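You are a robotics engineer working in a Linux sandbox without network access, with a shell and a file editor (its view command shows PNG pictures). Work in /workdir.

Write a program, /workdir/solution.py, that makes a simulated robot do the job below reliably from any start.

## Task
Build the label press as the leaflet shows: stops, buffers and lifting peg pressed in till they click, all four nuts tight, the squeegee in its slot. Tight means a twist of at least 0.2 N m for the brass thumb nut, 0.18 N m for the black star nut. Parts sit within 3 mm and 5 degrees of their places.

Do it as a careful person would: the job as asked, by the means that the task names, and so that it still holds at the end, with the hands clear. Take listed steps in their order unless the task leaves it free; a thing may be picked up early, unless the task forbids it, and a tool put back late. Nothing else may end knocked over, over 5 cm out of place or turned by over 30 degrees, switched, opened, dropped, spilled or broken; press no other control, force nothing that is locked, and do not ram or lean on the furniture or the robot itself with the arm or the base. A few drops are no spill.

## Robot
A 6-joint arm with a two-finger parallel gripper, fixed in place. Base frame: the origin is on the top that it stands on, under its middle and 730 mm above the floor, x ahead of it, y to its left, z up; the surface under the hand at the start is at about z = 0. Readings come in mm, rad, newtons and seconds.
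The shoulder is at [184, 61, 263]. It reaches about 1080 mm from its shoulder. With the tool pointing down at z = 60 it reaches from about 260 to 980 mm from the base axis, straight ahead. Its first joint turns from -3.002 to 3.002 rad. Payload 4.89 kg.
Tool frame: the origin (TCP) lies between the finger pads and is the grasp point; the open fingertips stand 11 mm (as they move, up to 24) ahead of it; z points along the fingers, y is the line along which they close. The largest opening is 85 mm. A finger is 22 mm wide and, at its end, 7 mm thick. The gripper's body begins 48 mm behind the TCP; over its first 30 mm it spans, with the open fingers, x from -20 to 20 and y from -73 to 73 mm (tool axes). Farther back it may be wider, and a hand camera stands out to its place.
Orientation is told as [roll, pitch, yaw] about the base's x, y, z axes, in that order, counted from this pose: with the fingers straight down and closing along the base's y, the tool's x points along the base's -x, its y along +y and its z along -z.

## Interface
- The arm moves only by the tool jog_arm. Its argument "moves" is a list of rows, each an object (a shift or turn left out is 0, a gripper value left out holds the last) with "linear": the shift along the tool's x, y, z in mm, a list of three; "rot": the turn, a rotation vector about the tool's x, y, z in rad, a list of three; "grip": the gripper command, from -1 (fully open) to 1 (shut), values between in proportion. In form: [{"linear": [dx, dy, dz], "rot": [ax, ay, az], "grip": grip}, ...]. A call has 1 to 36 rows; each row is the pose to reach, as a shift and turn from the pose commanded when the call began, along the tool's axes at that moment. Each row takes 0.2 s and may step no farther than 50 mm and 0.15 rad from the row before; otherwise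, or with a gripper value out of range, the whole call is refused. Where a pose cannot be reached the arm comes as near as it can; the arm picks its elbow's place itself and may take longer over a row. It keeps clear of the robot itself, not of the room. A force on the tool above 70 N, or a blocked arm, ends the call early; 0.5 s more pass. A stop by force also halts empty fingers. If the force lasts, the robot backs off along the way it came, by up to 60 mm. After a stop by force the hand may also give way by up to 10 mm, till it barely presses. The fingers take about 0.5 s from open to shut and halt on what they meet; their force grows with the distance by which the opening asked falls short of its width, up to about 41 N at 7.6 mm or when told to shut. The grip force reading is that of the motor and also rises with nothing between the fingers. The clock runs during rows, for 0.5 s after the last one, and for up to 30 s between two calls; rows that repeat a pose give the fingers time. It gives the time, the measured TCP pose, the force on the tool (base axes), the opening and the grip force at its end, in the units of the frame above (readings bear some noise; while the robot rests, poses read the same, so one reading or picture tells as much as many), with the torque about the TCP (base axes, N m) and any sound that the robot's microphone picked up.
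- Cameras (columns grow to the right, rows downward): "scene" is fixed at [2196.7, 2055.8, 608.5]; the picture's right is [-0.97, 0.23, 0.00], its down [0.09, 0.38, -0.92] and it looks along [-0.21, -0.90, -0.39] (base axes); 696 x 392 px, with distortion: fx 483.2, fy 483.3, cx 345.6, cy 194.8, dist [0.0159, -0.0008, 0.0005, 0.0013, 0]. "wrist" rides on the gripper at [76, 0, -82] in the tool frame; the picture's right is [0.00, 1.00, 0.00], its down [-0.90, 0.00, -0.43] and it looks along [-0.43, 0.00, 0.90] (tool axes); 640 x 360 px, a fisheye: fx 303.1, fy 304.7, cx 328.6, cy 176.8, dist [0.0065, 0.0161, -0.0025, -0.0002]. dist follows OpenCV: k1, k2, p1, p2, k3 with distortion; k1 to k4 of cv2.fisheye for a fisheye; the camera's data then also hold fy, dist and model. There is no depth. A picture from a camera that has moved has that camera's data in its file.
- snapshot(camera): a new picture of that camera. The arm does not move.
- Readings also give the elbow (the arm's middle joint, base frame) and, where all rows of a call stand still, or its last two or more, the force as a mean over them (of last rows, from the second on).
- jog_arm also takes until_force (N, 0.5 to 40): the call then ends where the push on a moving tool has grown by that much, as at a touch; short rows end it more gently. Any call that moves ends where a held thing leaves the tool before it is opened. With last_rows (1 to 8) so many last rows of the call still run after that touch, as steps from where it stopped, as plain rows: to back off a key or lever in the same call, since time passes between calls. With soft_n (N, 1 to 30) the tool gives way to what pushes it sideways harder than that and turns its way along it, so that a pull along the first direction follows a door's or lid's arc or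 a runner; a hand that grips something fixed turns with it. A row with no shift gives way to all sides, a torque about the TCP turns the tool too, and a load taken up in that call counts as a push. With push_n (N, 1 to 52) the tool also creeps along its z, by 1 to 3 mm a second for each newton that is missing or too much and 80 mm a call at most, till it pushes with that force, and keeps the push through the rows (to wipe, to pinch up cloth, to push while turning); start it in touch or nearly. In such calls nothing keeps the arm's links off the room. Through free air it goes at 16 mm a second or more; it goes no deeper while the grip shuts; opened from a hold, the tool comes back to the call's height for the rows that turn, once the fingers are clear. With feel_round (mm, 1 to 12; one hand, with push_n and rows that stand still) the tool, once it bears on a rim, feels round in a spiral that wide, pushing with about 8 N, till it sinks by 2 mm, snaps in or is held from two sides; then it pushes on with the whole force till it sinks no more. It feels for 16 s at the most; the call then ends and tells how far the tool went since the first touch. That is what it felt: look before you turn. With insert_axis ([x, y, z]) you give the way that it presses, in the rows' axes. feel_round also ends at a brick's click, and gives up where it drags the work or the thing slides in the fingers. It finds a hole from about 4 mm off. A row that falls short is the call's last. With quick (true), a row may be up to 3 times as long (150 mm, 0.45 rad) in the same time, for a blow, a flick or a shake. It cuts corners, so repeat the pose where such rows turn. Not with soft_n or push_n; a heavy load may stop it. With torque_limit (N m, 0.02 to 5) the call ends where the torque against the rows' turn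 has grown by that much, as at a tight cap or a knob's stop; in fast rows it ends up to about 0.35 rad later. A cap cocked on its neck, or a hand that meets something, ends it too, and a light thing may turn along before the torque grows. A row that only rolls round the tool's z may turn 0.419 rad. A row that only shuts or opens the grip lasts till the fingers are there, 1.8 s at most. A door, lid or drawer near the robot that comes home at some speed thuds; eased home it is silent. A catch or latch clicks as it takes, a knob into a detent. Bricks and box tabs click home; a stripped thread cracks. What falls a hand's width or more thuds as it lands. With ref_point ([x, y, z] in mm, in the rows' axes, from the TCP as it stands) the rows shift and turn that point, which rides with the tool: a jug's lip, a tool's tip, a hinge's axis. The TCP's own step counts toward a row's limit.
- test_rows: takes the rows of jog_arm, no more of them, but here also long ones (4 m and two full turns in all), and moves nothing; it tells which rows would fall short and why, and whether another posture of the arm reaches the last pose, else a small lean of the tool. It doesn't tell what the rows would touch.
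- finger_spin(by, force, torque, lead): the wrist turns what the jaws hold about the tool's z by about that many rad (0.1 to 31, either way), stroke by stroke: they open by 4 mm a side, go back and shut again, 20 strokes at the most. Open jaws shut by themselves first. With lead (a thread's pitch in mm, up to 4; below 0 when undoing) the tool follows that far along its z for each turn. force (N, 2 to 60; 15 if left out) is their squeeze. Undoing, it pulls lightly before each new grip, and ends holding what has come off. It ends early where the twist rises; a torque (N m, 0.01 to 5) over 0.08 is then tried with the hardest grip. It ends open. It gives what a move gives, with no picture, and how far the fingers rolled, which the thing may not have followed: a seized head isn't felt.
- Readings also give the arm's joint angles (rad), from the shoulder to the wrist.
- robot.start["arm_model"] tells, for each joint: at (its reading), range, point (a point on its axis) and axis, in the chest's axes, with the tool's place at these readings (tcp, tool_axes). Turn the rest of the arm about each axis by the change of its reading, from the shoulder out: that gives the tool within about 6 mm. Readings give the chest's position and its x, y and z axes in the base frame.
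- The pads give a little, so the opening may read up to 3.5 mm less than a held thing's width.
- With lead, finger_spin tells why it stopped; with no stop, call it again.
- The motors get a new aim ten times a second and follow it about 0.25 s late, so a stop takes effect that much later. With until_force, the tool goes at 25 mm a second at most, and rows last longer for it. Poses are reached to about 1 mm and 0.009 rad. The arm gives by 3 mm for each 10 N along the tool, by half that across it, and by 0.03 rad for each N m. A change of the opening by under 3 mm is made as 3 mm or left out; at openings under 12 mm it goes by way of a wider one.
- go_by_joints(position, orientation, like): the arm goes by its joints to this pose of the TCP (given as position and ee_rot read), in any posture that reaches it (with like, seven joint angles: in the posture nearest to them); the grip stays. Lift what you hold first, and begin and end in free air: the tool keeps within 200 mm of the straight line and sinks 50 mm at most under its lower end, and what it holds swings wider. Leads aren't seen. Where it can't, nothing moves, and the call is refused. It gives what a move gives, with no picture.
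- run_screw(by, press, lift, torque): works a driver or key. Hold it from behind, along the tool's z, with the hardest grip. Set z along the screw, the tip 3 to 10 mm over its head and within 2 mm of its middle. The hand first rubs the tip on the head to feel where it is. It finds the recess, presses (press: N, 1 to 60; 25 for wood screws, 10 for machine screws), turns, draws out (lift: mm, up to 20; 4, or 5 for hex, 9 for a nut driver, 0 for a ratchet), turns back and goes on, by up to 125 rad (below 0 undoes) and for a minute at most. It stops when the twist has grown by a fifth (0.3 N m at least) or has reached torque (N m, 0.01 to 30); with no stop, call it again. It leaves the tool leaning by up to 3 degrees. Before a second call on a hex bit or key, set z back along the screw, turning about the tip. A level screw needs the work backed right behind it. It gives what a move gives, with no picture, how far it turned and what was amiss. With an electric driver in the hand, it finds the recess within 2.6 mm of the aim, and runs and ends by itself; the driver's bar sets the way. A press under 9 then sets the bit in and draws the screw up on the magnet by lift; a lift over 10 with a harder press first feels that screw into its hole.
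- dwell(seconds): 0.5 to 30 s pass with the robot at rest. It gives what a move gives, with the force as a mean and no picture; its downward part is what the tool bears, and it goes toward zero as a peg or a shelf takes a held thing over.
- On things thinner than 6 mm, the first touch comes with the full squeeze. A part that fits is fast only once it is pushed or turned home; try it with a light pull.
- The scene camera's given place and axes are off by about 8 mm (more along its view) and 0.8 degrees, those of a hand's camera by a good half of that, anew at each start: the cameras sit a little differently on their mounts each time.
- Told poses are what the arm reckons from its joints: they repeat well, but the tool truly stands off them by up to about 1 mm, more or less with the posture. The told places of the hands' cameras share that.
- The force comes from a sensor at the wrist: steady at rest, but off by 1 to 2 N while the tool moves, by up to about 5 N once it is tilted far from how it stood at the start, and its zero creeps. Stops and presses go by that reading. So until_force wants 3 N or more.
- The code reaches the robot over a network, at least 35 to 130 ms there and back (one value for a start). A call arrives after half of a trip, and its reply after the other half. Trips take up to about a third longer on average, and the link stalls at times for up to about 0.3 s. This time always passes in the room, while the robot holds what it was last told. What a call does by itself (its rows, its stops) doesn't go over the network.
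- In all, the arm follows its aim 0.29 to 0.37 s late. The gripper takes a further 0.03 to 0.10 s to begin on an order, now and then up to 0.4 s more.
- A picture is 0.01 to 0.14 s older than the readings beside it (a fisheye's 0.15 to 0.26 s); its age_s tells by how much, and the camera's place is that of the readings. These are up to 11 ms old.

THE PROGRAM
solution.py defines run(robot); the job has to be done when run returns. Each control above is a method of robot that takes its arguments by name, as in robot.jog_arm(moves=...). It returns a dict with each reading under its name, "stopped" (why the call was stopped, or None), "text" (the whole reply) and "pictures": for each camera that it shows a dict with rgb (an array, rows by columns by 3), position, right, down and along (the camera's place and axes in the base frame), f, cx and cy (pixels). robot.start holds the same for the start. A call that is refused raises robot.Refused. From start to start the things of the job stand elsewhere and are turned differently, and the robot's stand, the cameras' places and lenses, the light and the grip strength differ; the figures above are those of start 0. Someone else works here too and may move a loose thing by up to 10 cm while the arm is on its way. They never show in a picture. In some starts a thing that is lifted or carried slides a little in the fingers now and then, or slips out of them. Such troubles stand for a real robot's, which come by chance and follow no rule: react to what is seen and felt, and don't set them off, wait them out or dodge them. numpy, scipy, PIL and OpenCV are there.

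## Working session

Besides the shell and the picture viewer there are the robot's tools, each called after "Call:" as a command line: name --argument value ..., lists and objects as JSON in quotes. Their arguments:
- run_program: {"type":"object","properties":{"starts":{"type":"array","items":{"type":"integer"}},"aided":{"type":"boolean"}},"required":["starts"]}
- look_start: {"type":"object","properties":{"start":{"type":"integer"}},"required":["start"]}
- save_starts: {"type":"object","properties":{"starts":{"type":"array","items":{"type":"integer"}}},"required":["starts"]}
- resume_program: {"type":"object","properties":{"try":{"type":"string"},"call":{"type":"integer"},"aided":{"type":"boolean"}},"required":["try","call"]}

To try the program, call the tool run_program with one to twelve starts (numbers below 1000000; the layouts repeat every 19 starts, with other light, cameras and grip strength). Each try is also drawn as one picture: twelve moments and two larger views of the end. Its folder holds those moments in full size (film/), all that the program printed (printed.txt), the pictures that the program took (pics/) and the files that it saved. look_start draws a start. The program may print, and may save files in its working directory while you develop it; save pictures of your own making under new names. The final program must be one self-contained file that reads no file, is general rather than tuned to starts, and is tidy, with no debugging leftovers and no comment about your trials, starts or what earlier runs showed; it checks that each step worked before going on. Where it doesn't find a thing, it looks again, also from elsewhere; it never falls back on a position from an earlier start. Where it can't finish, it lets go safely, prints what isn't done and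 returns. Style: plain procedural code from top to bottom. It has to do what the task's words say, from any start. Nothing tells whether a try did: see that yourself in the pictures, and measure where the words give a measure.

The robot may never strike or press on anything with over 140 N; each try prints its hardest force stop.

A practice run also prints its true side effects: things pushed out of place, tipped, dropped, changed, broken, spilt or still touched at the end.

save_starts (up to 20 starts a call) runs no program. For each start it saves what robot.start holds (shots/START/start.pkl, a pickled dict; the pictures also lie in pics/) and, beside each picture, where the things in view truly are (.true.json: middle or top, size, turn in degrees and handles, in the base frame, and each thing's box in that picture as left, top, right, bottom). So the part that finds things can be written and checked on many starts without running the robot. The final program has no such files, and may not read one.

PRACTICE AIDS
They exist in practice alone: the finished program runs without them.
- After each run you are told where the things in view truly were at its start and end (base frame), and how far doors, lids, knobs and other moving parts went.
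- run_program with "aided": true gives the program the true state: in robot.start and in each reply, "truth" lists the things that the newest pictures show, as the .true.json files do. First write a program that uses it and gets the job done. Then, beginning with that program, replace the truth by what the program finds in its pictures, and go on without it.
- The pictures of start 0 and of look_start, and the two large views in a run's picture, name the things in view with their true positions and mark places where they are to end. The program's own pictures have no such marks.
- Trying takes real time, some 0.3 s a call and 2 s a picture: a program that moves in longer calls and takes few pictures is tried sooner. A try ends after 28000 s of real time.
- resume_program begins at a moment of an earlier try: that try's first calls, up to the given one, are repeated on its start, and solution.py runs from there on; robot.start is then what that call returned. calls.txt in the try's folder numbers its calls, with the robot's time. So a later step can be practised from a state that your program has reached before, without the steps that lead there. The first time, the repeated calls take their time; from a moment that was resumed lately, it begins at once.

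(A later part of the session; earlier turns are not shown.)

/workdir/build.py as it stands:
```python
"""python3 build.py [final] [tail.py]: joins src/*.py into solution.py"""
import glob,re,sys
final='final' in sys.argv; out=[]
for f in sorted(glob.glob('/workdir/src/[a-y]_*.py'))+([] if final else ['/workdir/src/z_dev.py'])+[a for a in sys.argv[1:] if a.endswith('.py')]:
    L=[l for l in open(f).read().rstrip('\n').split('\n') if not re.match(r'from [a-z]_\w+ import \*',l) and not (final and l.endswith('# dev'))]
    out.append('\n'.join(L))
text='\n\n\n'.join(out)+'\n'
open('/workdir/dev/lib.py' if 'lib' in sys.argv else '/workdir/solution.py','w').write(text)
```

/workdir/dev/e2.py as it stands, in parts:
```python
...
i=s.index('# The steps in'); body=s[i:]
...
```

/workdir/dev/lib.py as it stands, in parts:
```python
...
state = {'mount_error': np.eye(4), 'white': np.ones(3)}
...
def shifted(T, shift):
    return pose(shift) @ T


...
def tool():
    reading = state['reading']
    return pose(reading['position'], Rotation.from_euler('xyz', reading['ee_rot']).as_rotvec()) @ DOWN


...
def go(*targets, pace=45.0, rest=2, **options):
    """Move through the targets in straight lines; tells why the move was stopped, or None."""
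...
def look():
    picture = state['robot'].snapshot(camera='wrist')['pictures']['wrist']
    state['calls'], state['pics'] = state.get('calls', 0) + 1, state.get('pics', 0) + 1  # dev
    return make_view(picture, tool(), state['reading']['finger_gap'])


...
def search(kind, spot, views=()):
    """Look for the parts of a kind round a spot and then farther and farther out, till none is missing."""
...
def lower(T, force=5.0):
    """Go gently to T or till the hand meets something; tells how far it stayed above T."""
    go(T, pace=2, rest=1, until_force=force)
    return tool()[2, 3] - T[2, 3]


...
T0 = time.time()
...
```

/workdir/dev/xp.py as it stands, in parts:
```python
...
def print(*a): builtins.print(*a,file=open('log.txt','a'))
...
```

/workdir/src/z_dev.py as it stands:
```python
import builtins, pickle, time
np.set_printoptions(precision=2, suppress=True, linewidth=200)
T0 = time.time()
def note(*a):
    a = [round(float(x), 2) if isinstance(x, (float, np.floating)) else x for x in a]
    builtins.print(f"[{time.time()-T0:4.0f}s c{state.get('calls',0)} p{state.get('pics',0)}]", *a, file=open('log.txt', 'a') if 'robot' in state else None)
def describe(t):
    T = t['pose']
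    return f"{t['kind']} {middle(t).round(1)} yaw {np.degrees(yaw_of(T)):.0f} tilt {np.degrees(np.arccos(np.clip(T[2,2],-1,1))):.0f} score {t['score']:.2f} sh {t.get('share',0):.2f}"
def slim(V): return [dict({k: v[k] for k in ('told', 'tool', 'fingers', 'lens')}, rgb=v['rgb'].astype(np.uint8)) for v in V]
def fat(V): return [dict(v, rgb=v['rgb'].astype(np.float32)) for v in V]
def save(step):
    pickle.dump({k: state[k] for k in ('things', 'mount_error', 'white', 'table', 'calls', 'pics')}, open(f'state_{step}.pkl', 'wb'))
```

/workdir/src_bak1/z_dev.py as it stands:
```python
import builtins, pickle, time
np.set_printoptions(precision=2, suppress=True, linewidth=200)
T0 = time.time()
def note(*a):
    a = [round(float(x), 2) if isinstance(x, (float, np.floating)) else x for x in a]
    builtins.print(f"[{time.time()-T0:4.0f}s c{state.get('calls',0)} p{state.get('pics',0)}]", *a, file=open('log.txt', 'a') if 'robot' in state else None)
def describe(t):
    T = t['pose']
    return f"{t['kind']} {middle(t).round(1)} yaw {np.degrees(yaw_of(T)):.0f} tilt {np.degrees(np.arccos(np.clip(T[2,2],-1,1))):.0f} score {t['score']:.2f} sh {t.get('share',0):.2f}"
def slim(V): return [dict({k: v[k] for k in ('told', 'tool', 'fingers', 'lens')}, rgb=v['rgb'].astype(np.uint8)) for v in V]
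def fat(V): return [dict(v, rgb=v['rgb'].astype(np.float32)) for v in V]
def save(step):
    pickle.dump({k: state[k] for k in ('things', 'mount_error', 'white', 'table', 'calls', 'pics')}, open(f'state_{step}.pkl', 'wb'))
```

```bash
cd /workdir; cat dev/tail.py; cat dev/t_probe.py | head -40; grep -n "" runs/034_start71/calls.txt | sed -n 515,524p; python3 - <<'EOF'
import glob,re
# star nut: gap at pick, attempts, outcome
for d in sorted(glob.glob('/workdir/runs/03[0-4]_*')):
    try: L=open(d+'/log.txt').read().split('\n')
    except: continue
    cur=None
    for l in L:
        if 'STEP' in l: star='star nut' in l
        if 'STEP' not in l and 'star' in dir() and star:
            if '   gap' in l: gap=l.split()[-5]; n=0
            if 'fit_in' in l: m=re.search(r'fit_in (\d+).*left (\S+)',l); n,left=m.groups()
            if '   spin' in l and 'None' not in l: print(d[-11:],'gap',gap,'n',n,'left',left,l.split('spin')[1][:30])
EOF
```

```text
FIRST = 18
ALL_STEPS, STEPS = STEPS, STEPS[FIRST:]
_save = save
def save(step): _save(step + FIRST)
def survey():
    state.update(pickle.loads(b'\x80\x04\x95\x9d\x17\x00\x00\x00\x00\x00\x00}\x94(\x8c\x06things\x94]\x94(}\x94(\x8c\x04kind\x94\x8c\x04base\x94\x8c\x04pose\x94\x8c\x16numpy._core.multiarray\x94\x8c\x0c_reconstruct\x94\x93\x94\x8c\x05numpy\x94\x8c\x07ndarray\x94\x93\x94K\x00\x85\x94C\x01b\x94\x87\x94R\x94(K\x01K\x04K\x04\x86\x94h\n\x8c\x05dtype\x94\x93\x94\x8c\x02f8\x94\x89\x88\x87\x94R\x94(K\x03\x8c\x01<\x94NNNJ\xff\xff\xff\xffJ\xff\xff\xff\xffK\x00t\x94b\x89C\x80q\x14AY\x96\xff\xef?s\xe6\xf4h\x80\x8e\x84?g \xc7S\xef\xa7\x11?jo\xb0\x8f4\x97{@6<C\xd7\x82\x8e\x84\xbf\xdfs1F\x96\xff\xef?\x7fc\xb5\n\r\xf81?\xe2\x80\x8b\xdf\x16\x1cu\xc0x\xae}.\x04\xef\x10\xbf\x06\x01$N)\x032\xbf\xbb"\x9a\xea\xff\xff\xef?\xf8\xb5h\x93.5\xb1\xbf\x00\x00\x00\x00\x00\x00\x00\x00\x00\x00\x00\x00\x00\x00\x00\x00\x00\x00\x00\x00\x00\x00\x00\x00\x00\x00\x00\x00\x00\x00\xf0?\x94t\x94b\x8c\x05score\x94G?\xe1\x16TYkc\xb8\x8c\x05built\x94\x88u}\x94(h\x04\x8c\x07leaflet\x94h\x06h\th\x0cK\x00\x85\x94h\x0e\x87\x94R\x94(K\x01K\x04K\x04\x86\x94h\x16\x89C\x80\xe9\xfbW\xb7W\xdf\xef?\xf1\xd3d\x88\xfa\xd5\xb6?j\xfe\x039\xa3\x95\xa4\xbewE_\xb2\x97bk@\xac\x9ae\x88\xfa\xd5\xb6\xbf*\xe5W\xb7W\xdf\xef?8\xe5\xb5\xde%\xcf\xb4\xbe\xbc\x8e\x9a=y\xc6v\xc0\xd5\xcbfc=\xca\xa0>,\x15x\xa0\xf1\xa4\xb5>Q\xde\xff\xff\xff\xff\xef?\xaf\x18\xf4\x1fc\xc5(?\x00\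x00\x00\x00\x00\x00\x00\x00\x00\x00\x00\x00\x00\x00\x00\x00\x00\x00\x00\x00\x00\x00\x00\x00\x00\x00\x00\x00\x00\x00\xf0?\x94t\x94bh\x1bG?\xe8\x9b\xf0\xa6"\xe3\x04u}\x94(h\x04\x8c\x0efittings board\x94h\x06h\th\x0cK\x00\x85\x94h\x0e\x87\x94R\x94(K\x01K\x04K\x04\x86\x94h\x16\x89C\x80\xb9\x11\x15\xf0\xff\xff\xef?\xb23\xf46\x82\xe9/?T9\xa1\x920\xdf\xd2>;9gh\xda\x9f{@{\xc6\x1b\xa9\x82\xe9/\xbfsN\r\xf0\xff\xff\xef?\xa5\xcfN<\xc13\xe8>0\xbf\xe9\xce\xdcaC\xc0\x7fmh1,\xdc\xd2\xbeX\x8c\xae\xbfW4\xe8\xbe\xdet\xf5\xff\xff\xff\xef?e\xcb\xdc\x89\xc5\x98&?\x00\x00\x00\x00\x00\x00\x00\x00\x00\x00\x00\x00\x00\x00\x00\x00\x00\x00\x00\x00\x00\x00\x00\x00\x00\x00\x00\x00\x00\x00\xf0?\x94t\x94bh\x1bG?\xe7\x98\x81\xa7j\xb5\x81u}\x94(h\x04\x8c\x04shim\x94h\x06h\th\x0cK\x00\x85\x94h\x0e\x87\x94R\x94(K\x01K\x04K\x04\x86\x94h\x16\x89C\x80\nM]Z$\xff\xef\xbf}p\x18\x1b\xd4\x9d\x89\xbf\x0f\xbdCof\xd2}\xbf+\x8b<D]\x9bu@\x98\xb2\x81\x15o\x9d\x89?\x06\xdfF\xf0[\xff\xef\xbf[\xd8\xc1fZ\x84#?\xca\xc0:\x01\rV{\xc0p\xc1z\x7f\xc1\xd3}\xbf\xec\xbd\x0b\x19"Q\x0e?\xd0\xf0Yd\xc8\xff\xef?ca\xd9\x81\xc6\xee+@\x00\x00\x00\x00\x00\x00\x00\x00\x00\x00\x00\x00\x00\x00\x00\x00\x00\x00\x00\x00\x00\x00\x00\x00\x00\x00\x00\x00\x00\x00\xf0?\x94t\x94bh\x1bh\x07\x8c\x06scalar\x94\x93\x94h\x13\x8c\x02f8\x94\x89\x88\x87\x94R\x94(K\x03h\x17NNNJ\xff\xff\xff\xffJ\xff\xff\xff\xffK\x00t\x94bC\x08\x84\xe7\xff\xad4\xdb\xed?\x94\x86\x94R\x94\x8c\x05share\x94G?\xeeD\x80\x0f\xe7\x86u\x8c\x08contrast\x94h6h9C\x08\x9e\xcf\xbc\xd0\xde"\xef?\x94\x86\x94R\x94h\x1c\x88u}\x94(h\x04h.h\x06h\th\x0cK\x00\x85\x94h\x0e\x87\x94R\x94(K\x01K\x04K\x04\x86\x94h\x16\x89C\x80\xc5\x91\xa9\x07\x9e\xff\xef\xbf\xb3\xb1hj\n\xc5\x81\xbf\xa1=\xed\x10\xb8rq?\x133/V\x1f\xbfu@K\x0e\x8b\x0f-\xc4\x81?\xf9Ig\xea\xb0\xff\xef\xbf\x19y/\xef\xe7\x92:\xbf7\xca\xf9\xbfTxm\xc0\xb7\x92\x00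]=vq?\xd7\x9a\x19S\x9c&8\xbf\xaf\xdb\xd9\xcc\xec\xff\xef?o\x00]\xfew\xd2+@\x00\x00\x00\x00\x00\x00\x00\x00\x00\x00\x00\x00\x00\x00\x00\x00\x00\x00\x00\x00\x00\x00\x00\x00\x00\x00\x00\x00\x00\x00\xf0?\x94t\x94bh\x1bh6h9C\x08\xf5v\x16fZq\xeb?\x94\x86\x94R\x94h>G?\xec\x0fB\xbcV6\x13h?h6h9C\x082l\xcd=\xcb\x9b\xee?\x94\x86\x94R\x94h\x1c\x88u}\x94(h\x04\x8c\x04stop\x94h\x06h\th\x0cK\x00\x85\x94h\x0e\x87\x94R\x94(K\x01K\x04K\x04\x86\x94h\x16\x89C\x80\xc2\xf8}#\xf6\xc4\xef?\x83\xc8\xda\x90%\xad\xbe?D\'\t\xc1\x8b\xadZ?\\\xcc\x88\x8b\xc6\xd4y@e\x08 \xdc<\xad\xbe\xbf+=z\xf0\xf7\xc4\xef?b\x9c"\xdbG\xabI?\x1b\xa9I\xbfo\xa7v\xc0\xb2\x08G\x97\x9d\xf2X\xbfd\x06\xf4$\xb4\xe0O\xbfC\x1f\x90\x93\xfc\xff\xef?\xb8\xcf\xbdm\x04\xe2+@\x00\x00\x00\x00\x00\x00\x00\x00\x00\x00\x00\x00\x00\x00\x00\x00\x00\x00\x00\x00\x00\x00\x00\x00\x00\x00\x00\x00\x00\x00\xf0?\x94t\x94bh\x1bh6h9C\x08?80E\x1d\xc2\xe9?\x94\x86\x94R\x94h>G?\xedA\x17\x87];\xd5h?h6h9C\x08\x8bX*2\t\xcf\xe8?\x94\x86\x94R\x94h\x1c\x88u}\x94(h\x04hQh\x06h\th\x0cK\x00\x85\x94h\x0e\x87\x94R\x94(K\x01K\x04K\x04\x86\x94h\x16\x89C\x80\xe3\x9f\xfa-j\xf4\xef?\x89\xcf\xf2\xda\xdf6\xab?\x06$\xebZ\x8c\xcfQ?w\x9b+E\xc9\xdcy@f@\xf0\x1f\xcf6\xab\xbf\x8a\rN;k\xf4\xef?\xf1~<\xf3\xca\x9f?\xbf%\xce\xbd\x9d\xf6\x8as\xc01\t\xbfm\xae4R\xbf\x1fPg\xf9\xef\xca;?\x8f\xa0E\x84\xfe\xff\xef?\xcb\xfaW\x02\x10\xdb+@\x00\x00\x00\x00\x00\x00\x00\x00\x00\x00\x00\x00\x00\x00\x00\x00\x00\x00\x00\x00\x00\x00\x00\x00\x00\x00\x00\x00\x00\x00\xf0?\x94t\x94bh\x1bh6h9C\x08\xed\xf9\xbd\xaa$#\xe9?\x94\x86\x94R\x94h>G?\xec\xa7M\xfe\xfe}\x90h?h6h9C\x08\x00\x00\x00(\xc8\xa0\xe8?\x94\x86\x94R\x94h\x1c\x88u}\x94(h\x04hQh\x06h\th\x0cK\x00\x85\x94h\x0e\x87\x94R\x94(K\x01K\x04K\x04\x86\x94h\x16\x89C\x80\xc8\xb7c\xc1F!\x94\xbf0\xa9dRh\xfe\xef?\xe2d\xa4\xb4\xc4\xe6X?\xbe\x13\n\x00\xf2r}@\xf6\x19\'\x0fi\xfe\xef\xbf\xcc{=\xd3\xc2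 \x94\xbf\xa4`\xa9\x95ECU\xbfq\xabm\xa3\xaaqx\xc0kF)\xe8\xe8\xc4T\xbf\xf3\xc7`H\x89PY\xbf\xde\xb9\xcf\xcf\xfb\xff\xef?\xc8\x06]p\x16\xe4+@\x00\x00\x00\x00\x00\x00\x00\x00\x00\x00\x00\x00\x00\x00\x00\x00\x00\x00\x00\x00\x00\x00\x00\x00\x00\x00\x00\x00\x00\x00\xf0?\x94t\x94bh\x1bh6h9C\x08\x0b4\xc8\xa2w\x7f\xe8?\x94\x86\x94R\x94h>G?\xeb\x1dC\'\xa8m\xdeh?h6h9C\x08\xc9\xc8\xe8\xf7N\x1f\xea?\x94\x86\x94R\x94h\x1c\x88u}\x94(h\x04\x8c\tthumb nut\x94h\x06h\th\x0cK\x00\x85\x94h\x0e\x87\x94R\x94(K\x01K\x04K\x04\x86\x94h\x16\x89C\x80\xc0}\x1aOW\xd8\xdd\xbf\xb0\x9du\x02\xbcN\xec\xbf\xe3@"~T\xab#?\x9cG\xa1\x91\xc87t@>T\xbf<\xabN\xec?\xd9M\xed\x98H\xd8\xdd\xbf\xe7\xe2\xf2\xeeh\x1bq\xbfZ7\xd3(\xeaY{\xc0\xcf\x14\xc9\xf3\xe7\xd6n?\x16\xce\xa9\xf94\xbc]\xbf\xe9L\x81\xaf\xed\xff\xef?\xa0a\x80`\xf7ZE@\x00\x00\x00\x00\x00\x00\x00\x00\x00\x00\x00\x00\x00\x00\x00\x00\x00\x00\x00\x00\x00\x00\x00\x00\x00\x00\x00\x00\x00\x00\xf0?\x94t\x94bh\x1bh6h9C\x08\x15\xd9\xc2\x9a&\xbb\xe9?\x94\x86\x94R\x94h>G?\xed\x8dq{\x83u\xe2h?h6h9C\x08{\x15\xc5\xc3ZB\xe8?\x94\x86\x94R\x94\x8c\x05tight\x94\x88h\x1c\x88u}\x94(h\x04hyh\x06h\th\x0cK\x00\x85\x94h\x0e\x87\x94R\x94(K\x01K\x04K\x04\x86\x94h\x16\x89C\x80\x07^\x075\xac\x7f\xe4?\xa7\x8b\xab\xa8\x83\x92\xe8?J\x08\xbb^\xbd\x05^?\x16\x82\xb0:\xe3Xt@\xf6\xcb\xa9\xbd{\x92\xe8\xbfP\x8e\x1d\xac\xb1\x7f\xe4?\xf5\x14 \xc85\xc2c\xbf\x90\x82\t=,sm\xc0\xb2E\xaa\xa0\xd1\xc9h\xbf3\xc0\xec\xf9\x88\x15"?\x8f\xc5\x08a\xf6\xff\xef?\xa1\xc9\xe7\xe4\x15\xfeD@\x00\x00\x00\x00\x00\x00\x00\x00\x00\x00\x00\x00\x00\x00\x00\x00\x00\x00\x00\x00\x00\x00\x00\x00\x00\x00\x00\x00\x00\x00\xf0?\x94t\x94bh\x1bh6h9C\x08\x11x\x86\x0fY\xeb\xe8?\x94\x86\x94R\x94h>G?\xed5h\xf0\xdb\xa2\xceh?h6h9C\x08"H\x9aG\xa9J\xe7?\x94\x86\x94R\x94h\x86\x88h\x1c\x88u}\x94(h\x04\x8c\x0blifting peg\x94h\x06h\th\x0cK\x00\x85\x94h\x0e\x87\x94R\x94(K\x01K\x04K\x04\x86\x94h\x16\x89C\x80C\x81\xd7\xff\xff\xff\xef?_W\x1e\x1cKt\xf9\xbe\xe0\x0ee\xc24\x03b>*\x86l\xdc\xac\x91\x81@n\xe0$\x1cKt\xf9>@\x81\xd7\xff\xff\xff\xef?\x9a\x94gx\xc98g\xbe\x17\x122\xb6E\xcfQ@\x1c"\xcb\xd0\x0f\x03b\xbe\xe2P8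 \xe68g>\xf4\xff\xff\xff\xff\xff\xef?}4\x9c\xe5\xff\xff4@\x00\x00\x00\x00\x00\x00\x00\x00\x00\x00\x00\x00\x00\x00\x00\x00\x00\x00\x00\x00\x00\x00\x00\x00\x00\x00\x00\x00\x00\x00\xf0?\x94t\x94bh\x1bh6h9C\x08\xa2\xf9\xaa8\x02\x13\xe7?\x94\x86\x94R\x94h>G?\xe7\xe4\xcd$\xbb\x1a\xeeh?h6h9C\x08|\xb9\xcb\xab\xb3\xd7\xed?\x94\x86\x94R\x94u}\x94(h\x04\x8c\x08star nut\x94h\x06h\th\x0cK\x00\x85\x94h\x0e\x87\x94R\x94(K\x01K\x04K\x04\x86\x94h\x16\x89C\x80:\x9e\xf4\xc4\x04\xe4\xe6?\xc8wI\xb7l\\\xe6?\xe34\xa2\xbd\xc7b6\xbf\xf8\x96\xfd6\xd9~w@n\xd9\xefce\\\xe6\xbf\xda\xb9\xc3\xa1\xf9\xe3\xe6?\xa2a\xb0\xf0\x17\x13m\xbfm\x94-\xd7\xdb\xf9w\xc0\xb9_\xa3\x8b\xadPb\xbf[o,]\xde\xc0f?\xaa\xcdW\xab\xf2\xff\xef?\x91\xfde8\xf3%K@\x00\x00\x00\x00\x00\x00\x00\x00\x00\x00\x00\x00\x00\x00\x00\x00\x00\x00\x00\x00\x00\x00\x00\x00\x00\x00\x00\x00\x00\x00\xf0?\x94t\x94bh\x1bh6h9C\x08\xd8\xe2\x95\x80\xf0\x85\xeb?\x94\x86\x94R\x94h>G?\xed#G\xe4\x81\x1e\xd7h?h6h9C\x08S~\xd6kD\x8d\xec?\x94\x86\x94R\x94h\x86\x88h\x1c\x88u}\x94(h\x04h\xa3h\x06h\th\x0cK\x00\x85\x94h\x0e\x87\x94R\x94(K\x01K\x04K\x04\x86\x94h\x16\x89C\x80o&\xca$>\x02\xe7\xbfY}C\xa4\xc6<\xe6\xbfv(\xb6K\xf8\xb1\x83?\x15t\xf4\x94\xeb\x9cw@5\xaf\xb6O?=\xe6?\xecMX\x93\x06\x01\xe7\xbfnd\x0b#\x19\xcc\x8e?x\xdb\x11\x13nOr\xc0\xbd$\xc1G\x0c\xf9l\xbf\xbc\xb74\xc7s\xea\x91?\x8e|c\xe1\xb1\xfe\xef?&y0\xc4$\x84I@\x00\x00\x00\x00\x00\x00\x00\x00\x00\x00\x00\x00\x00\x00\x00\x00\x00\x00\x00\x00\x00\x00\x00\x00\x00\x00\x00\x00\x00\x00\xf0?\x94t\x94bh\x1bh6h9C\x08\xa3\xf6\t\\_\x1a\xea?\x94\x86\x94R\x94h>G?\xec\xba\t \xa0\xa4\x9eh?h6h9C\x08\x9d-\xd4\x06\xf1k\xea?\x94\x86\x94R\x94h\x86\x88h\x1c\x88u}\x94(h\x04\x8c\x06buffer\x94h\x06h\th\x0cK\x00\x85\x94h\x0e\x87\x94R\x94(K\x01K\x04K\x04\x86\x94h\x16\x89C\x80\x81(\xf8\xca\xffY\xe1?\xbc6S\xc6!\xe3\xea?\xa8\xadEm\x0e\x91&\xbf\r\xb6w?\n\x07\x81@\x93\x90\xd1p\x1e\xe3\xea\xbf\x0c<\xc1\xc0\xfcY\xe1?,F\x03\x99(\xef`\xbfw\xed\x19*\xc2\xf0x\xc0&\xf0\xbd\x1cv\xedZ\xbf\xd5B\xa5\xf4\x1c\xbcT?\x12\xac\xf8|\xfb\xff\xef?f\xdc\x98\xef\x9a\xe2+@\x00\x00\x00\x00\x00\x00\x00\x00\x00\x00\x00\x00\x00\x00\x00\x00\x00\x00\x00\x00\x00\x00\x00\x00\x00\x00\x00\x00\x00\x00\xf0?\x94t\x94bh\x1bh6h9C\x08\x0eD3\x9e\xc3\t\xea?\x94\x86\x94R\x94h>G?\xed[\x02\xf0=\xb6Rh?h6h9C\x08\t\xbc\xfd\xe8\x1c-\xe9?\x94\x86\x94R\x94h\x1c\x88u}\x94(h\x04h\xbeh\x06h\th\x0cK\x00\x85\x94h\x0e\x87\x94R\x94(K\x01K\x04K\x04\x86\x94h\x16\x89C\x80\x12\x1c\x99\xb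96\x81\xe9?\xd4|\xe7\xfa\x81S\xe3?\xf1\x97>\xf0\x19\xf8c?\xc1\xdc\xad\x81J\x11\x81@\xab1t\xf2\x85S\xe3\xbf?\x85|\x88;\x81\xe9?\x89\x06?"\xd6s\n?\xb5\\\xd2\xba\xe3oq\xc0\xed\xc2i\xad$U_\xbf\n\xca\xc0|\x87\xc7X\xbf\xe5E?\xc4\xf9\xff\xef?\xd5V\xab\xf0\xab\xd1+@\x00\x00\x00\x00\x00\x00\x00\x00\x00\x00\x00\x00\x00\x00\x00\x00\x00\x00\x00\x00\x00\x00\x00\x00\x00\x00\x00\x00\x00\x00\xf0?\x94t\x94bh\x1bh6h9C\x08\x8fe\x92vB\xd8\xe6?\x94\x86\x94R\x94h>G?\xeaIN\xbc\xb5%Eh?h6h9C\x08\'vb\x8bQ+\xe8?\x94\x86\x94R\x94h\x1c\x88u}\x94(h\x04\x8c\x06keeper\x94h\x06h\th\x0cK\x00\x85\x94h\x0e\x87\x94R\x94(K\x01K\x04K\x04\x86\x94h\x16\x89C\x80\xe6e\xfaM\xba\xff\xef\xbf4Q\x0e\xa9 \xa4\x80\xbf\xa7\x06\x12\x1a\x1f\xc3E?a\xc0>\xccD\x99u@\xb0\xa2\xd86\x07\xa4\x80?\xe4\x10\xfe\xae\xba\xff\xef\xbf\x05\x87e\x85O\xda2\xbfQ\x96\xf9k\xfdZ{\xc0.\x0f\xf0\xa9\x8b\xd6E?A\x1a%\x92\x9d\x7f2\xbf~4cs\xff\xff\xef?\xdf\x9e.\xdf&\xe2@@\x00\x00\x00\x00\x00\x00\x00\x00\x00\x00\x00\x00\x00\x00\x00\x00\x00\x00\x00\x00\x00\x00\x00\x00\x00\x00\x00\x00\x00\x00\xf0?\x94t\x94bh\x1bh6h9C\x08Wf\x0fHg\xcb\xe8?\x94\x86\x94R\x94h>G?\xee\xa1\xec\x89G+\rh?h6h9C\x08\x043[\xc4\x10\xf7\xe4?\x94\x86\x94R\x94h\x1c\x88u}\x94(h\x04h\xd9h\x06h\th\x0cK\x00\x85\x94h\x0e\x87\x94R\x94(K\x01K\x04K\x04\x86\x94h\x16\x89C\x80\'2\xf0\x18\x97\xff\xef?>\x1f\x9d\x9c\xe6y\x84?\xbe\xf5\x163\nF2\xbf\xccY\xb3\x91\xce\xbau@\x19\x0fn|Lw\x84\xbf\xe0\xf3\xf9\x19\xc4\xfe\xef?\x90M\xf2\x07\x0e\x10\x8d?X\x0c\xc4\xb8Jtm\xc0lY\x1bD\xb5\x91;?\xa4\x0b\x1a\xc58\x0e\x8d\xbfP\x04\\\xbf,\xff\xef?G\xa2\xafS\x17\xdb@@\x00\x00\x00\x00\x00\x00\x00\x00\x00\x00\x00\x00\x00\x00\x00\x00\x00\x00\x00\x00\x00\x00\x00\x00\x00\x00\x00\x00\x00\x00\xf0?\x94t\x94bh\x1bh6h9C\x08\x93\xe3\xb8\xe1\xe1v\xe7?\x94\x86\x94R\x94h>G?\xec\x96\x8c\xa2\xcb\xf4Gh?h6h9C\x08\xf5\xe8\xa6\xbe\xb7\x8e\xe5?\x94\x86\x94R\x94h\x1c\x88u}\x94(h\x04\x8c\x05block\x94h\x06h\th\x0cK\x00\x85\x94h\x0e\x87\x94R\x94(K\x01K\x04K\x04\x86\x94h\x16\x89C\x803Q\x93\x808\xff\xef?\xfc\x1c\xea\x15\x07\\c?\xa0\x0b\x892\x92\xd4\x8b\xbf\xccj<K\x07\xa6u@\xbe\x8e\xb1\xa9%Ac\xbf\x8b\xce\x1d>\xf9\xff\xef?\x84\xea\xdc\x9c\xbemO?l\xd3\xa7-Qwm\xc0\x03C\xc9\x8a\xbc\xd5\x8b?\xb0\xdd\xb7\xb7\x0caN\xbf\xd5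,\xe9d=\xff\xef?\xf5"\xd9\xb3\x81\xe92@\x00\x00\x00\x00\x00\x00\x00\x00\x00\x00\x00\x00\x00\x00\x00\x00\x00\x00\x00\x00\x00\x00\x00\x00\x00\x00\x00\x00\x00\x00\xf0?\x94t\x94bh\x1bh6h9C\x08\xb0\x1b>7\x08\xe3\xe5?\x94\x86\x94R\x94h>G?\xedF0\x83Q\xfb$h?h6h9C\x08kdG\xab+\xe3\xe1?\x94\x86\x94R\x94h\x1c\x88u}\x94(h\x04\x8c\x0cscreen board\x94h\x06h\th\x0cK\x00\x85\x94h\x0e\x87\x94R\x94(K\x01K\x04K\x04\x86\x94h\x16\x89C\x80\x9e\xd7\x82\t\x96\xef\xef?\xa4\xac\xb5\x82\x902\xb0?\xa5\xe7\xef\x10\xa9\xfc\xcb>\xe8\xb9;o\x8d\xaa{@\xfe>\xaf\x82\x902\xb0\xbf\xd6m\x83\t\x96\xef\xef?\x13\x9e\x19\xbf,\xb3\xbe\xbe\x05X\x11\xc2\xbe\x04\x84\xc0\xac\xcc[\x9f\xef\xe6\xcc\xbe\x9d&\\\x13\xca\x18\xbb>G\x01\xff\xff\xff\xff\xef?J_\x92z\x8cf9\xbf\x00\x00\x00\x00\x00\x00\x00\x00\x00\x00\x00\x00\x00\x00\x00\x00\x00\x00\x00\x00\x00\x00\x00\x00\x00\x00\x00\x00\x00\x00\xf0?\x94t\x94bh\x1bG?\xea\xf9\x9f\x10\xa5\x91\x87u}\x94(h\x04\x8c\x06screen\x94h\x06h\th\x0cK\x00\x85\x94h\x0e\x87\x94R\x94(K\x01K\x04K\x04\x86\x94h\x16\x89C\x80I\xbb\xc0\xe4}\xff\xef?\x01g\x13\xe9\xac\xce\x86?\xf2\xe5\xfb\x03\x84\x0e/?\xc2\xe2\xd4\x15\x08\xcb|@\x97\x15K\x10\xbc\xce\x86\xbf\x06\x1e#\xb5}\xff\xef?\x17\xbbDc\x86\x7f??\x1b\xe5aR\xfc9u\xc0\t\xb8\x19\xb4lZ.\xbf`A\xd4\x8fK\xab?\xbfH\xcb\xeb\xb2\xff\xff\xef?\x9b.\x1at?Q;@\x00\x00\x00\x00\x00\x00\x00\x00\x00\x00\x00\x00\x00\x00\x00\x00\x00\x00\x00\x00\x00\x00\x00\x00\x00\x00\x00\x00\x00\x00\xf0?\x94t\x94bh\x1bh6h9C\x08\x0f\x82\xb7\xe5\xcf\'\xe5?\x94\x86\x94R\x94h>G?\xef*\x1c\xba~\xec\xa5h?h6h9C\x08TC\xdey\xff}\xdd?\x94\x86\x94R\x94h\x1c\x88u}\x94(h\x04\x8c\x05strip\x94h\x06h\th\x0cK\x00\x85\x94h\x0e\x87\x94R\x94(K\x01K\x04K\x04\x86\x94h\x16\x89C\x80\xc39\xad\xcap\xff\xef?]\xb7\x88#\x8f\x1b\x85?\x8f\xd9\x8f^Q\x90v\xbf\x0fz\x1a\x8fT\x86w@\xa7\x0e\x1c\x8f\x1b\x1e\x85\xbf/E\x1b\xbe\x8f\xff\xef?\xeel\xcc\x02\xfd\x01L\xbf\xc0\x88\xa1\xdc\xb9!u\xc0\xfd\xfa|\x80\xc5\x86v?\xfc\x9a^\xaf\xfd\xddM?\r\x13\xdei\xdf\xff\xef?\x07\x9b\x0ea\x0biF@\x00\x00\x00\x00\x00\x00\x00\x00\x00\x00\x00\x00\x00\x00\x00\x00\x00\x00\x00\x00\x00\x00\x00\x00\x00\x00\x00\x00\x00\x00\xf0?\x94t\x94bh\x1bh6h9C\x08\xc84F\xac\xe4?\xea?\x94\x86\x94R\x94h>G?\xeeq\xb3\xd9"\xb4\xe8h?h6h9C\x08\xac\xfcK$\xa2e\xeb?\x94\x86\x94R\x94h\x1c\x88u}\x94(h\x04\x8c\thinge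 bar\x94h\x06h\th\x0cK\x00\x85\x94h\x0e\x87\x94R\x94(K\x01K\x04K\x04\x86\x94h\x16\x89C\x80\xbeC4\x964\xff\xef?\x9e\t\xc0\rk\n\x8a?\xafh[\xb6\xd0Gw\xbf/\xcf~\xdd\xac\x99u@aYr\t\x96\xfb\x89\xbfo1\xa4%=\xff\xef?\xdb\x85T\xb57lt?\x9fi\xd0\xf8t&u\xc0\xa3\x87\xbbA\xbd\x89w?\t\xc4AU\x19 t\xbf\x14B\xa6\x0e\xc4\xff\xef?!N\xebs?\xa42@\x00\x00\x00\x00\x00\x00\x00\x00\x00\x00\x00\x00\x00\x00\x00\x00\x00\x00\x00\x00\x00\x00\x00\x00\x00\x00\x00\x00\x00\x00\xf0?\x94t\x94bh\x1bh6h9C\x08\x87\x16&\x9c\xbc\xb6\xe0?\x94\x86\x94R\x94h>G?\xe7\xac\xecl\x15\xecHh?h6h9C\x08\x83y\xd8(S\xe5\xdf?\x94\x86\x94R\x94h\x1c\x88u}\x94(h\x04\x8c\x08squeegee\x94h\x06h\th\x0cK\x00\x85\x94h\x0e\x87\x94R\x94(K\x01K\x04K\x04\x86\x94h\x16\x89C\x80\xb8\xea\x87\xff\xa3N\xef?j\xf6\x188\x9f}\xca\xbf\xe0\xe4!\x88\xae\xa4\x9d>\xc1cCo/\xf3t@\xee-\x198\x9f}\xca?D\xd0\x87\xff\xa3N\xef?\x0fsN5\xf7\x91\xb4\xbe\xfc\xdf\x19\xf6\x90c\x81\xc0G/ \r\x12\xf2\x87\xbe\x80Te{\x97\xa8\xb5>\x1f\xe2\xff\xff\xff\xff\xef?I\x03\xe9b\xf6\xff!@\x00\x00\x00\x00\x00\x00\x00\x00\x00\x00\x00\x00\x00\x00\x00\x00\x00\x00\x00\x00\x00\x00\x00\x00\x00\x00\x00\x00\x00\x00\xf0?\x94t\x94bh\x1bh6h9C\x08\xb9\xb9\x18\x89\xc52\xde?\x94\x86\x94R\x94h>G?\xe5B\xf9W\xaa\x9bmh?h6h9C\x08\x91\xe5\xe1\xb5t#\xe0?\x94\x86\x94R\x94u}\x94(h\x04h\xf4h\x06h\th\x0cK\x00\x85\x94h\x0e\x87\x94R\x94(K\x01K\x04K\x04\x86\x94h\x16\x89C\x80/\xc6~\xf1l\xff\xef?\xf2\x7f\x89c\x94\xb9\x85?\xce\xf5)\xd5\xf6\x8fu?\xd1.&\x93\xd9\x99u@\xab|:\xc1\xd5\xaf\x85\xbf\xedR\xf7:}\xff\xef?\x14~\xa7\x1d\xb6\x0cm\xbf\tP\xecK.^{\xc0\'\x03\xf6V\x10\xb7u\xbf\xe6F\x86\xf3H\x97l?\xdcAe\xc1\xd5\xff\xef?\xa5\x88\xd9\x82\x88\xf72@\x00\x00\x00\x00\x00\x00\x00\x00\x00\x00\x00\x00\x00\x00\x00\x00\x00\x00\x00\x00\x00\x00\x00\x00\x00\x00\x00\x00\x00\x00\xf0?\x94t\x94bh\x1bh6h9C\x08\x0e>;!\n5\xe6?\x94\x86\x94R\x94h>G?\xeb\x14\x15\xcc\x99\xa7_h?h6h9C\x08\xe2\x12\x80\x16\xb7\x85\xe5?\x94\x86\x94R\x94h\x1c\x88ue\x8c\x0bmount_error\x94h\th\x0cK\x00\x85\x94h\x0e\x87\x94R\x94(K\x01K\x04K\x04\x86\x94h\x16\x89C\x80\n\x0c\x97\xad\xf8\xff\xef?\xe53\x0c\x9f\xb1\xdfb?\xd5\x18?>\xb63U?\x90\xff\xdb4\xf4\x03\xf2?\xd5\x85s\x08\xda\xd9b\xbfMD\x9c\x99\xf5\xff\xef?\xde\xedg\xd1\x0f\x9da\xbf\x81\xdf\x17J\x18\xdb\xfc\xbf\xa6\xdc\x9fLvHU\xbf\x04\xdc\xdd\x12\xcd\x96a?a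 \x87e\xf9\xff\xef?T\xb4!\xb0\xbd=\x14\xc0\x00\x00\x00\x00\x00\x00\x00\x00\x00\x00\x00\x00\x00\x00\x00\x00\x00\x00\x00\x00\x00\x00\x00\x00\x00\x00\x00\x00\x00\x00\xf0?\x94t\x94b\x8c\x05white\x94h\th\x0cK\x00\x85\x94h\x0e\x87\x94R\x94(K\x01K\x03\x85\x94h\x13\x8c\x02f4\x94\x89\x88\x87\x94R\x94(K\x03h\x17NNNJ\xff\xff\xff\xffJ\xff\xff\xff\xffK\x00t\x94b\x89C\x0c^\x0e\x8c?\x16:\x83?\xe5\x82a?\x94t\x94b\x8c\x05table\x94h\th\x0cK\x00\x85\x94h\x0e\x87\x94R\x94(K\x01K\x04K\x04\x86\x94h\x16\x89C\x80\xa8\x81\x87+\xfe\xff\xef?\xc06\xb35\xe0\xa4U?j\xf6\xca\x13\xa4d\xd3\xbe\x99\x1b#\xfb*\x8a{@B\xa4X5\xe0\xa4U\xbfk\xf8\x88+\xfe\xff\xef?\xb8\xe1\xb2g\xad\xe2\x92>\xd5d\xc1\xec\xc2\x13u\xc0\x0e\xed`(\te\xd3>\x97\x8c}\x98\xbcy\x92\xbe\x84\x86\xfe\xff\xff\xff\xef?~\xd2Y\xa8CT6\xbf\x00\x00\x00\x00\x00\x00\x00\x00\x00\x00\x00\x00\x00\x00\x00\x00\x00\x00\x00\x00\x00\x00\x00\x00\x00\x00\x00\x00\x00\x00\xf0?\x94t\x94b\x8c\x05calls\x94M\xc1\x01\x8c\x04pics\x94K\\u.'))

def run(robot):
    state.update(robot=robot, reading=robot.start, things=[])
    T0 = tool() @ flat(0, 0, 0, -0.014); T0 = shifted(T0, (-0.7, 0, 0)); print(T0[:3, 3])
    go(shifted(T0, 20 * Z), pace=5)
    for off in ((0, 0), (2.5, 0), (0, 2.5), (-2, -2), (3.5, 1), (-1, 3.5)):
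        go(shifted(T0, (*off, 17)), pace=5)
        left = lower(shifted(T0, (*off, 0)))
        t = state['reading']['time']
        if left > 5:
            call('jog_arm', moves=[{}] * 2, push_n=8, feel_round=5, insert_axis=(-tool()[2, :3]).tolist())
        r = state['reading']
        print(off, round(left, 1), tool()[:3, 3] - T0[:3, 3], round(r['time'] - t, 1), r['contact_force'], r['moment'], r['stopped'], '|', [l for l in r['text'].split('\n') if 'fe' in l][:2])
        go(shifted(tool(), (T0[2, 3] + 20 - tool()[2, 3]) * Z), pace=5)
515:515 1182.3 s jog_arm
516:516 1183.6 s jog_arm
517:517 1185.2 s jog_arm
518:518 1186.3 s jog_arm
519:519 1187.6 s jog_arm
520:520 1189.1 s jog_arm
521:521 1209.8 s finger_spin
522:522 1211.1 s jog_arm
523:523 1212.8 s jog_arm
524:524 1212.9 s snapshot
032_start58 gap 25.5 n 0 left 6.74  -8.5 the twist at the wrist r
032_start58 gap 25.5 n 0 left 6.19  -7.0 the twist at the wrist r
032_start59 gap 25.8 n 0 left 5.41  -6.9 the twist at the wrist r
032_start59 gap 25.1 n 0 left 5.92  -4.5 the twist at the wrist r
032_start61 gap 26.0 n 0 left 6.47  -7.2 the twist at the wrist r
032_start61 gap 26.0 n 0 left 6.23  -5.9 the twist at the wrist r
032_start62 gap 26.1 n 0 left 6.71  -6.5 the twist at the wrist r
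032_start62 gap 26.1 n 0 left 6.64  -7.4 the twist at the wrist r
032_start63 gap 25.9 n 0 left 5.6  -6.9 the twist at the wrist r
032_start63 gap 25.9 n 0 left 7.13  -8.0 the twist at the wrist r
033_start65 gap 26.0 n 0 left 6.47  -6.9 the twist at the wrist r
033_start65 gap 25.2 n 0 left 5.56  -7.6 the twist at the wrist r
033_start66 gap 25.3 n 0 left 5.94  -6.6 the twist at the wrist r
033_start66 gap 26.0 n 1 left 6.03  -6.7 the twist at the wrist r
033_start67 gap 26.0 n 0 left 6.25  -5.7 the twist at the wrist r
033_start67 gap 26.0 n 6 left 5.98  -6.2 the twist at the wrist r
033_start68 gap 25.2 n 2 left 6.39  -7.8 the twist at the wrist r
033_start68 gap 25.7 n 0 left 7.09  -1.2 the grip shut on nothing
033_start69 gap 25.7 n 0 left 6.27  -5.7 the twist at the wrist r
033_start69 gap 25.9 n 0 left 6.14  -7.8 the twist at the wrist r
033_start70 gap 26.0 n 0 left 5.96  -7.1 the twist at the wrist r
033_start70 gap 25.2 n 0 left 6.62  -7.8 the twist at the wrist r
034_start71 gap 25.2 n 5 left 6.55  -2.5 the grip shut on nothing
034_start71 gap 25.2 n 2 left 7.4  -2.9 the grip shut on nothing
034_start71 gap 26.0 n 14 left 5.44  -5.6 the twist at the wrist r
034_start71 gap 26.0 n 4 left 6.4  -10.4 the twist at the wrist 
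034_start72 gap 25.9 n 6 left 6.84  -8.0 the twist at the wrist r
034_start72 gap 25.9 n 0 left 6.3  -8.1 the twist at the wrist r
034_start73 gap 25.8 n 0 left 5.96  -7.4 the twist at the wrist r
034_start73 gap 25.8 n 0 left 5.83  -7.3 the twist at the wrist r
034_start74 gap 25.8 n 0 left 5.84  -8.3 the twist at the wrist r
034_start74 gap 25.8 n 7 left 6.54  -8.8 the twist at the wrist r
034_start75 gap 26.0 n 1 left 6.34  -7.8 the twist at the wrist r
034_start75 gap 25.6 n 0 left 5.86  -7.5 the twist at the wrist r
034_start83 gap 25.9 n 0 left 6.11  -6.1 the twist at the wrist r
034_start83 gap 25.7 n 0 left 7.13  -7.7 the twist at the wrist r
```

```bash
cd /workdir; cat > dev/t_nut.py <<'EOF'

def run(robot):
    state.update(robot=robot, reading=robot.start, things=[])
    def say(*a):
        r = state['reading']; print(*a, r['position'], r['contact_force'], r['moment'], r['finger_gap'], str(r['stopped'])[:50])
    say('start'); T0 = tool(); look()
    for d in ((1.5, 0, 0), (0, 0, 0), (-1.5, 0, 0), (0, 0, 0), (0, 1.5, 0), (0, 0, 0), (0, -1.5, 0), (0, 0, 0)):
        go(shifted(T0, d), pace=2); say(d)
    lower(shifted(T0, (0, 0, -4))); say('deeper'); look()
    go(shifted(T0, (0, 0, 30)), pace=10); look()
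EOF
python3 build.py dev/t_nut.py
```

```text
(no output)
```

Call:
resume_program --try "034_start71" --call 520

```text
start 71: the program ran to its end; ended at 1203 s after 13 calls; force stops 0; side effects: lp knob0 is still touched; picture: runs/035_start71/film.png
truly, at the start (base frame, mm): press base middle [442.0, -439.0, 26.0], turned 90.0 degrees; blue shim middle [417.0, -229.0, 20.0], turned 90.0 degrees; white bearing block middle [330.0, -194.0, 16.0], turned 180.0 degrees; keeper plate middle [417.0, -109.0, 21.0], turned 90.0 degrees; blue shim middle [417.0, -169.0, 20.0], turned 90.0 degrees; white bearing block middle [326.0, -109.0, 16.0], turned -77.0 degrees; keeper plate middle [417.0, -49.0, 21.0], turned 90.0 degrees; hinge bar middle [515.0, -770.0, 31.0], turned 92.0 degrees; label screen middle [327.0, -854.0, 18.0], turned -153.0 degrees; orange clamp strip middle [620.0, -741.0, 4.0], turned 87.0 degrees; small squeegee middle [418.0, -677.0, 38.0], turned 113.0 degrees; red lay stop middle [562.0, -249.0, 22.0], turned 90.0 degrees; red lay stop middle [441.0, -263.0, 16.0], turned 138.0 degrees; red lay stop middle [487.0, -213.0, 16.0], turned -143.0 degrees; black buffer middle [368.0, -269.0, 18.0], turned -76.0 degrees; black buffer middle [562.0, -73.0, 23.0], turned 90.0 degrees
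truly, at the end (base frame, mm): press base middle [442.0, -438.0, 26.0], turned 89.0 degrees; blue shim middle [345.0, -538.0, 17.0], turned 90.0 degrees; white bearing block middle [346.0, -538.0, 26.0], turned 90.0 degrees; keeper plate middle [349.0, -336.0, 38.0], turned 89.0 degrees; blue shim middle [348.0, -336.0, 17.0], turned 89.0 degrees; white bearing block middle [348.0, -336.0, 26.0], turned -91.0 degrees; keeper plate middle [346.0, -538.0, 38.0], turned 89.0 degrees; hinge bar middle [364.0, -436.0, 41.0], turned 89.0 degrees; label screen middle [462.0, -437.0, 36.0], turned 89.0 degrees; orange clamp strip middle [378.0, -436.0, 49.0], turned 89.0 degrees; small squeegee middle [418.0, -677.0, 38.0], turned 113.0 degrees; brass thumb nut middle [326.0, -335.0, 50.0], turned 13.0 degrees; brass thumb nut middle [324.0, -537.0, 50.0], turned -116.0 degrees; black star nut middle [378.0, -481.0, 101.0], turned 116.0 degrees; yellow lifting peg middle [528.0, -194.0, 20.0], turned 160.0 degrees; press leaflet middle [178.0, -357.0, 133.0], turned 88.0 degrees
start [379.4, -481.0, 89.5] [-1.0, 0.2, 0.5] [-0.06, -0.13, 0.0] 25.2 None
(1.5, 0, 0) [381.3, -480.7, 89.6] [-1.3, 1.3, 0.0] [-0.2, -0.17, 0.0] 25.2 None
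(0, 0, 0) [379.4, -481.0, 90.1] [0.0, 0.3, -0.7] [-0.06, 0.01, 0.02] 25.2 None
(-1.5, 0, 0) [378.5, -481.4, 89.2] [0.6, -1.0, 0.9] [-0.09, 0.0, 0.01] 25.2 None
(0, 0, 0) [378.3, -480.7, 89.5] [-0.6, -1.3, 0.1] [-0.14, -0.03, 0.02] 25.2 None
(0, 1.5, 0) [379.9, -479.5, 89.8] [-1.5, 0.5, 3.3] [-0.09, -0.07, -0.01] 25.2 None
(0, 0, 0) [378.7, -480.9, 89.2] [-0.1, -0.2, 0.6] [-0.06, 0.05, 0.0] 25.2 None
(0, -1.5, 0) [379.4, -482.1, 88.8] [-1.4, 1.3, 0.1] [-0.08, -0.12, 0.01] 25.2 None
(0, 0, 0) [380.3, -481.0, 90.0] [0.0, 1.0, -0.3] [-0.16, 0.01, 0.0] 25.2 None
deeper [380.3, -481.1, 89.7] [0.1, 1.6, 0.2] [-0.25, 0.04, -0.01] 25.2 stopped in row 3: the force on the tool changed by
```

```bash
cd /workdir; ls runs/035_start71/pics; python3 - <<'EOF'
import cv2,glob,numpy as np
f=sorted(glob.glob('/workdir/runs/035_start71/pics/*wrist.png'))
ims=[cv2.imread('/workdir/runs/034_start71/pics/'+sorted([x.split('/')[-1] for x in glob.glob('/workdir/runs/034_start71/pics/*wrist.png')],key=lambda x:int(x.split('_')[0]))[90])]+[cv2.imread(x) for x in f[-3:]]
ims=[cv2.resize((255*(i[170:290,270:390]/255.)**0.6).astype(np.uint8),None,fx=3,fy=3,interpolation=cv2.INTER_CUBIC) for i in ims]
cv2.imwrite('dev/v.png',np.hstack(ims))
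EOF
```

```text
570_wrist.json
570_wrist.png
580_wrist.json
580_wrist.png
582_wrist.json
582_wrist.png
```

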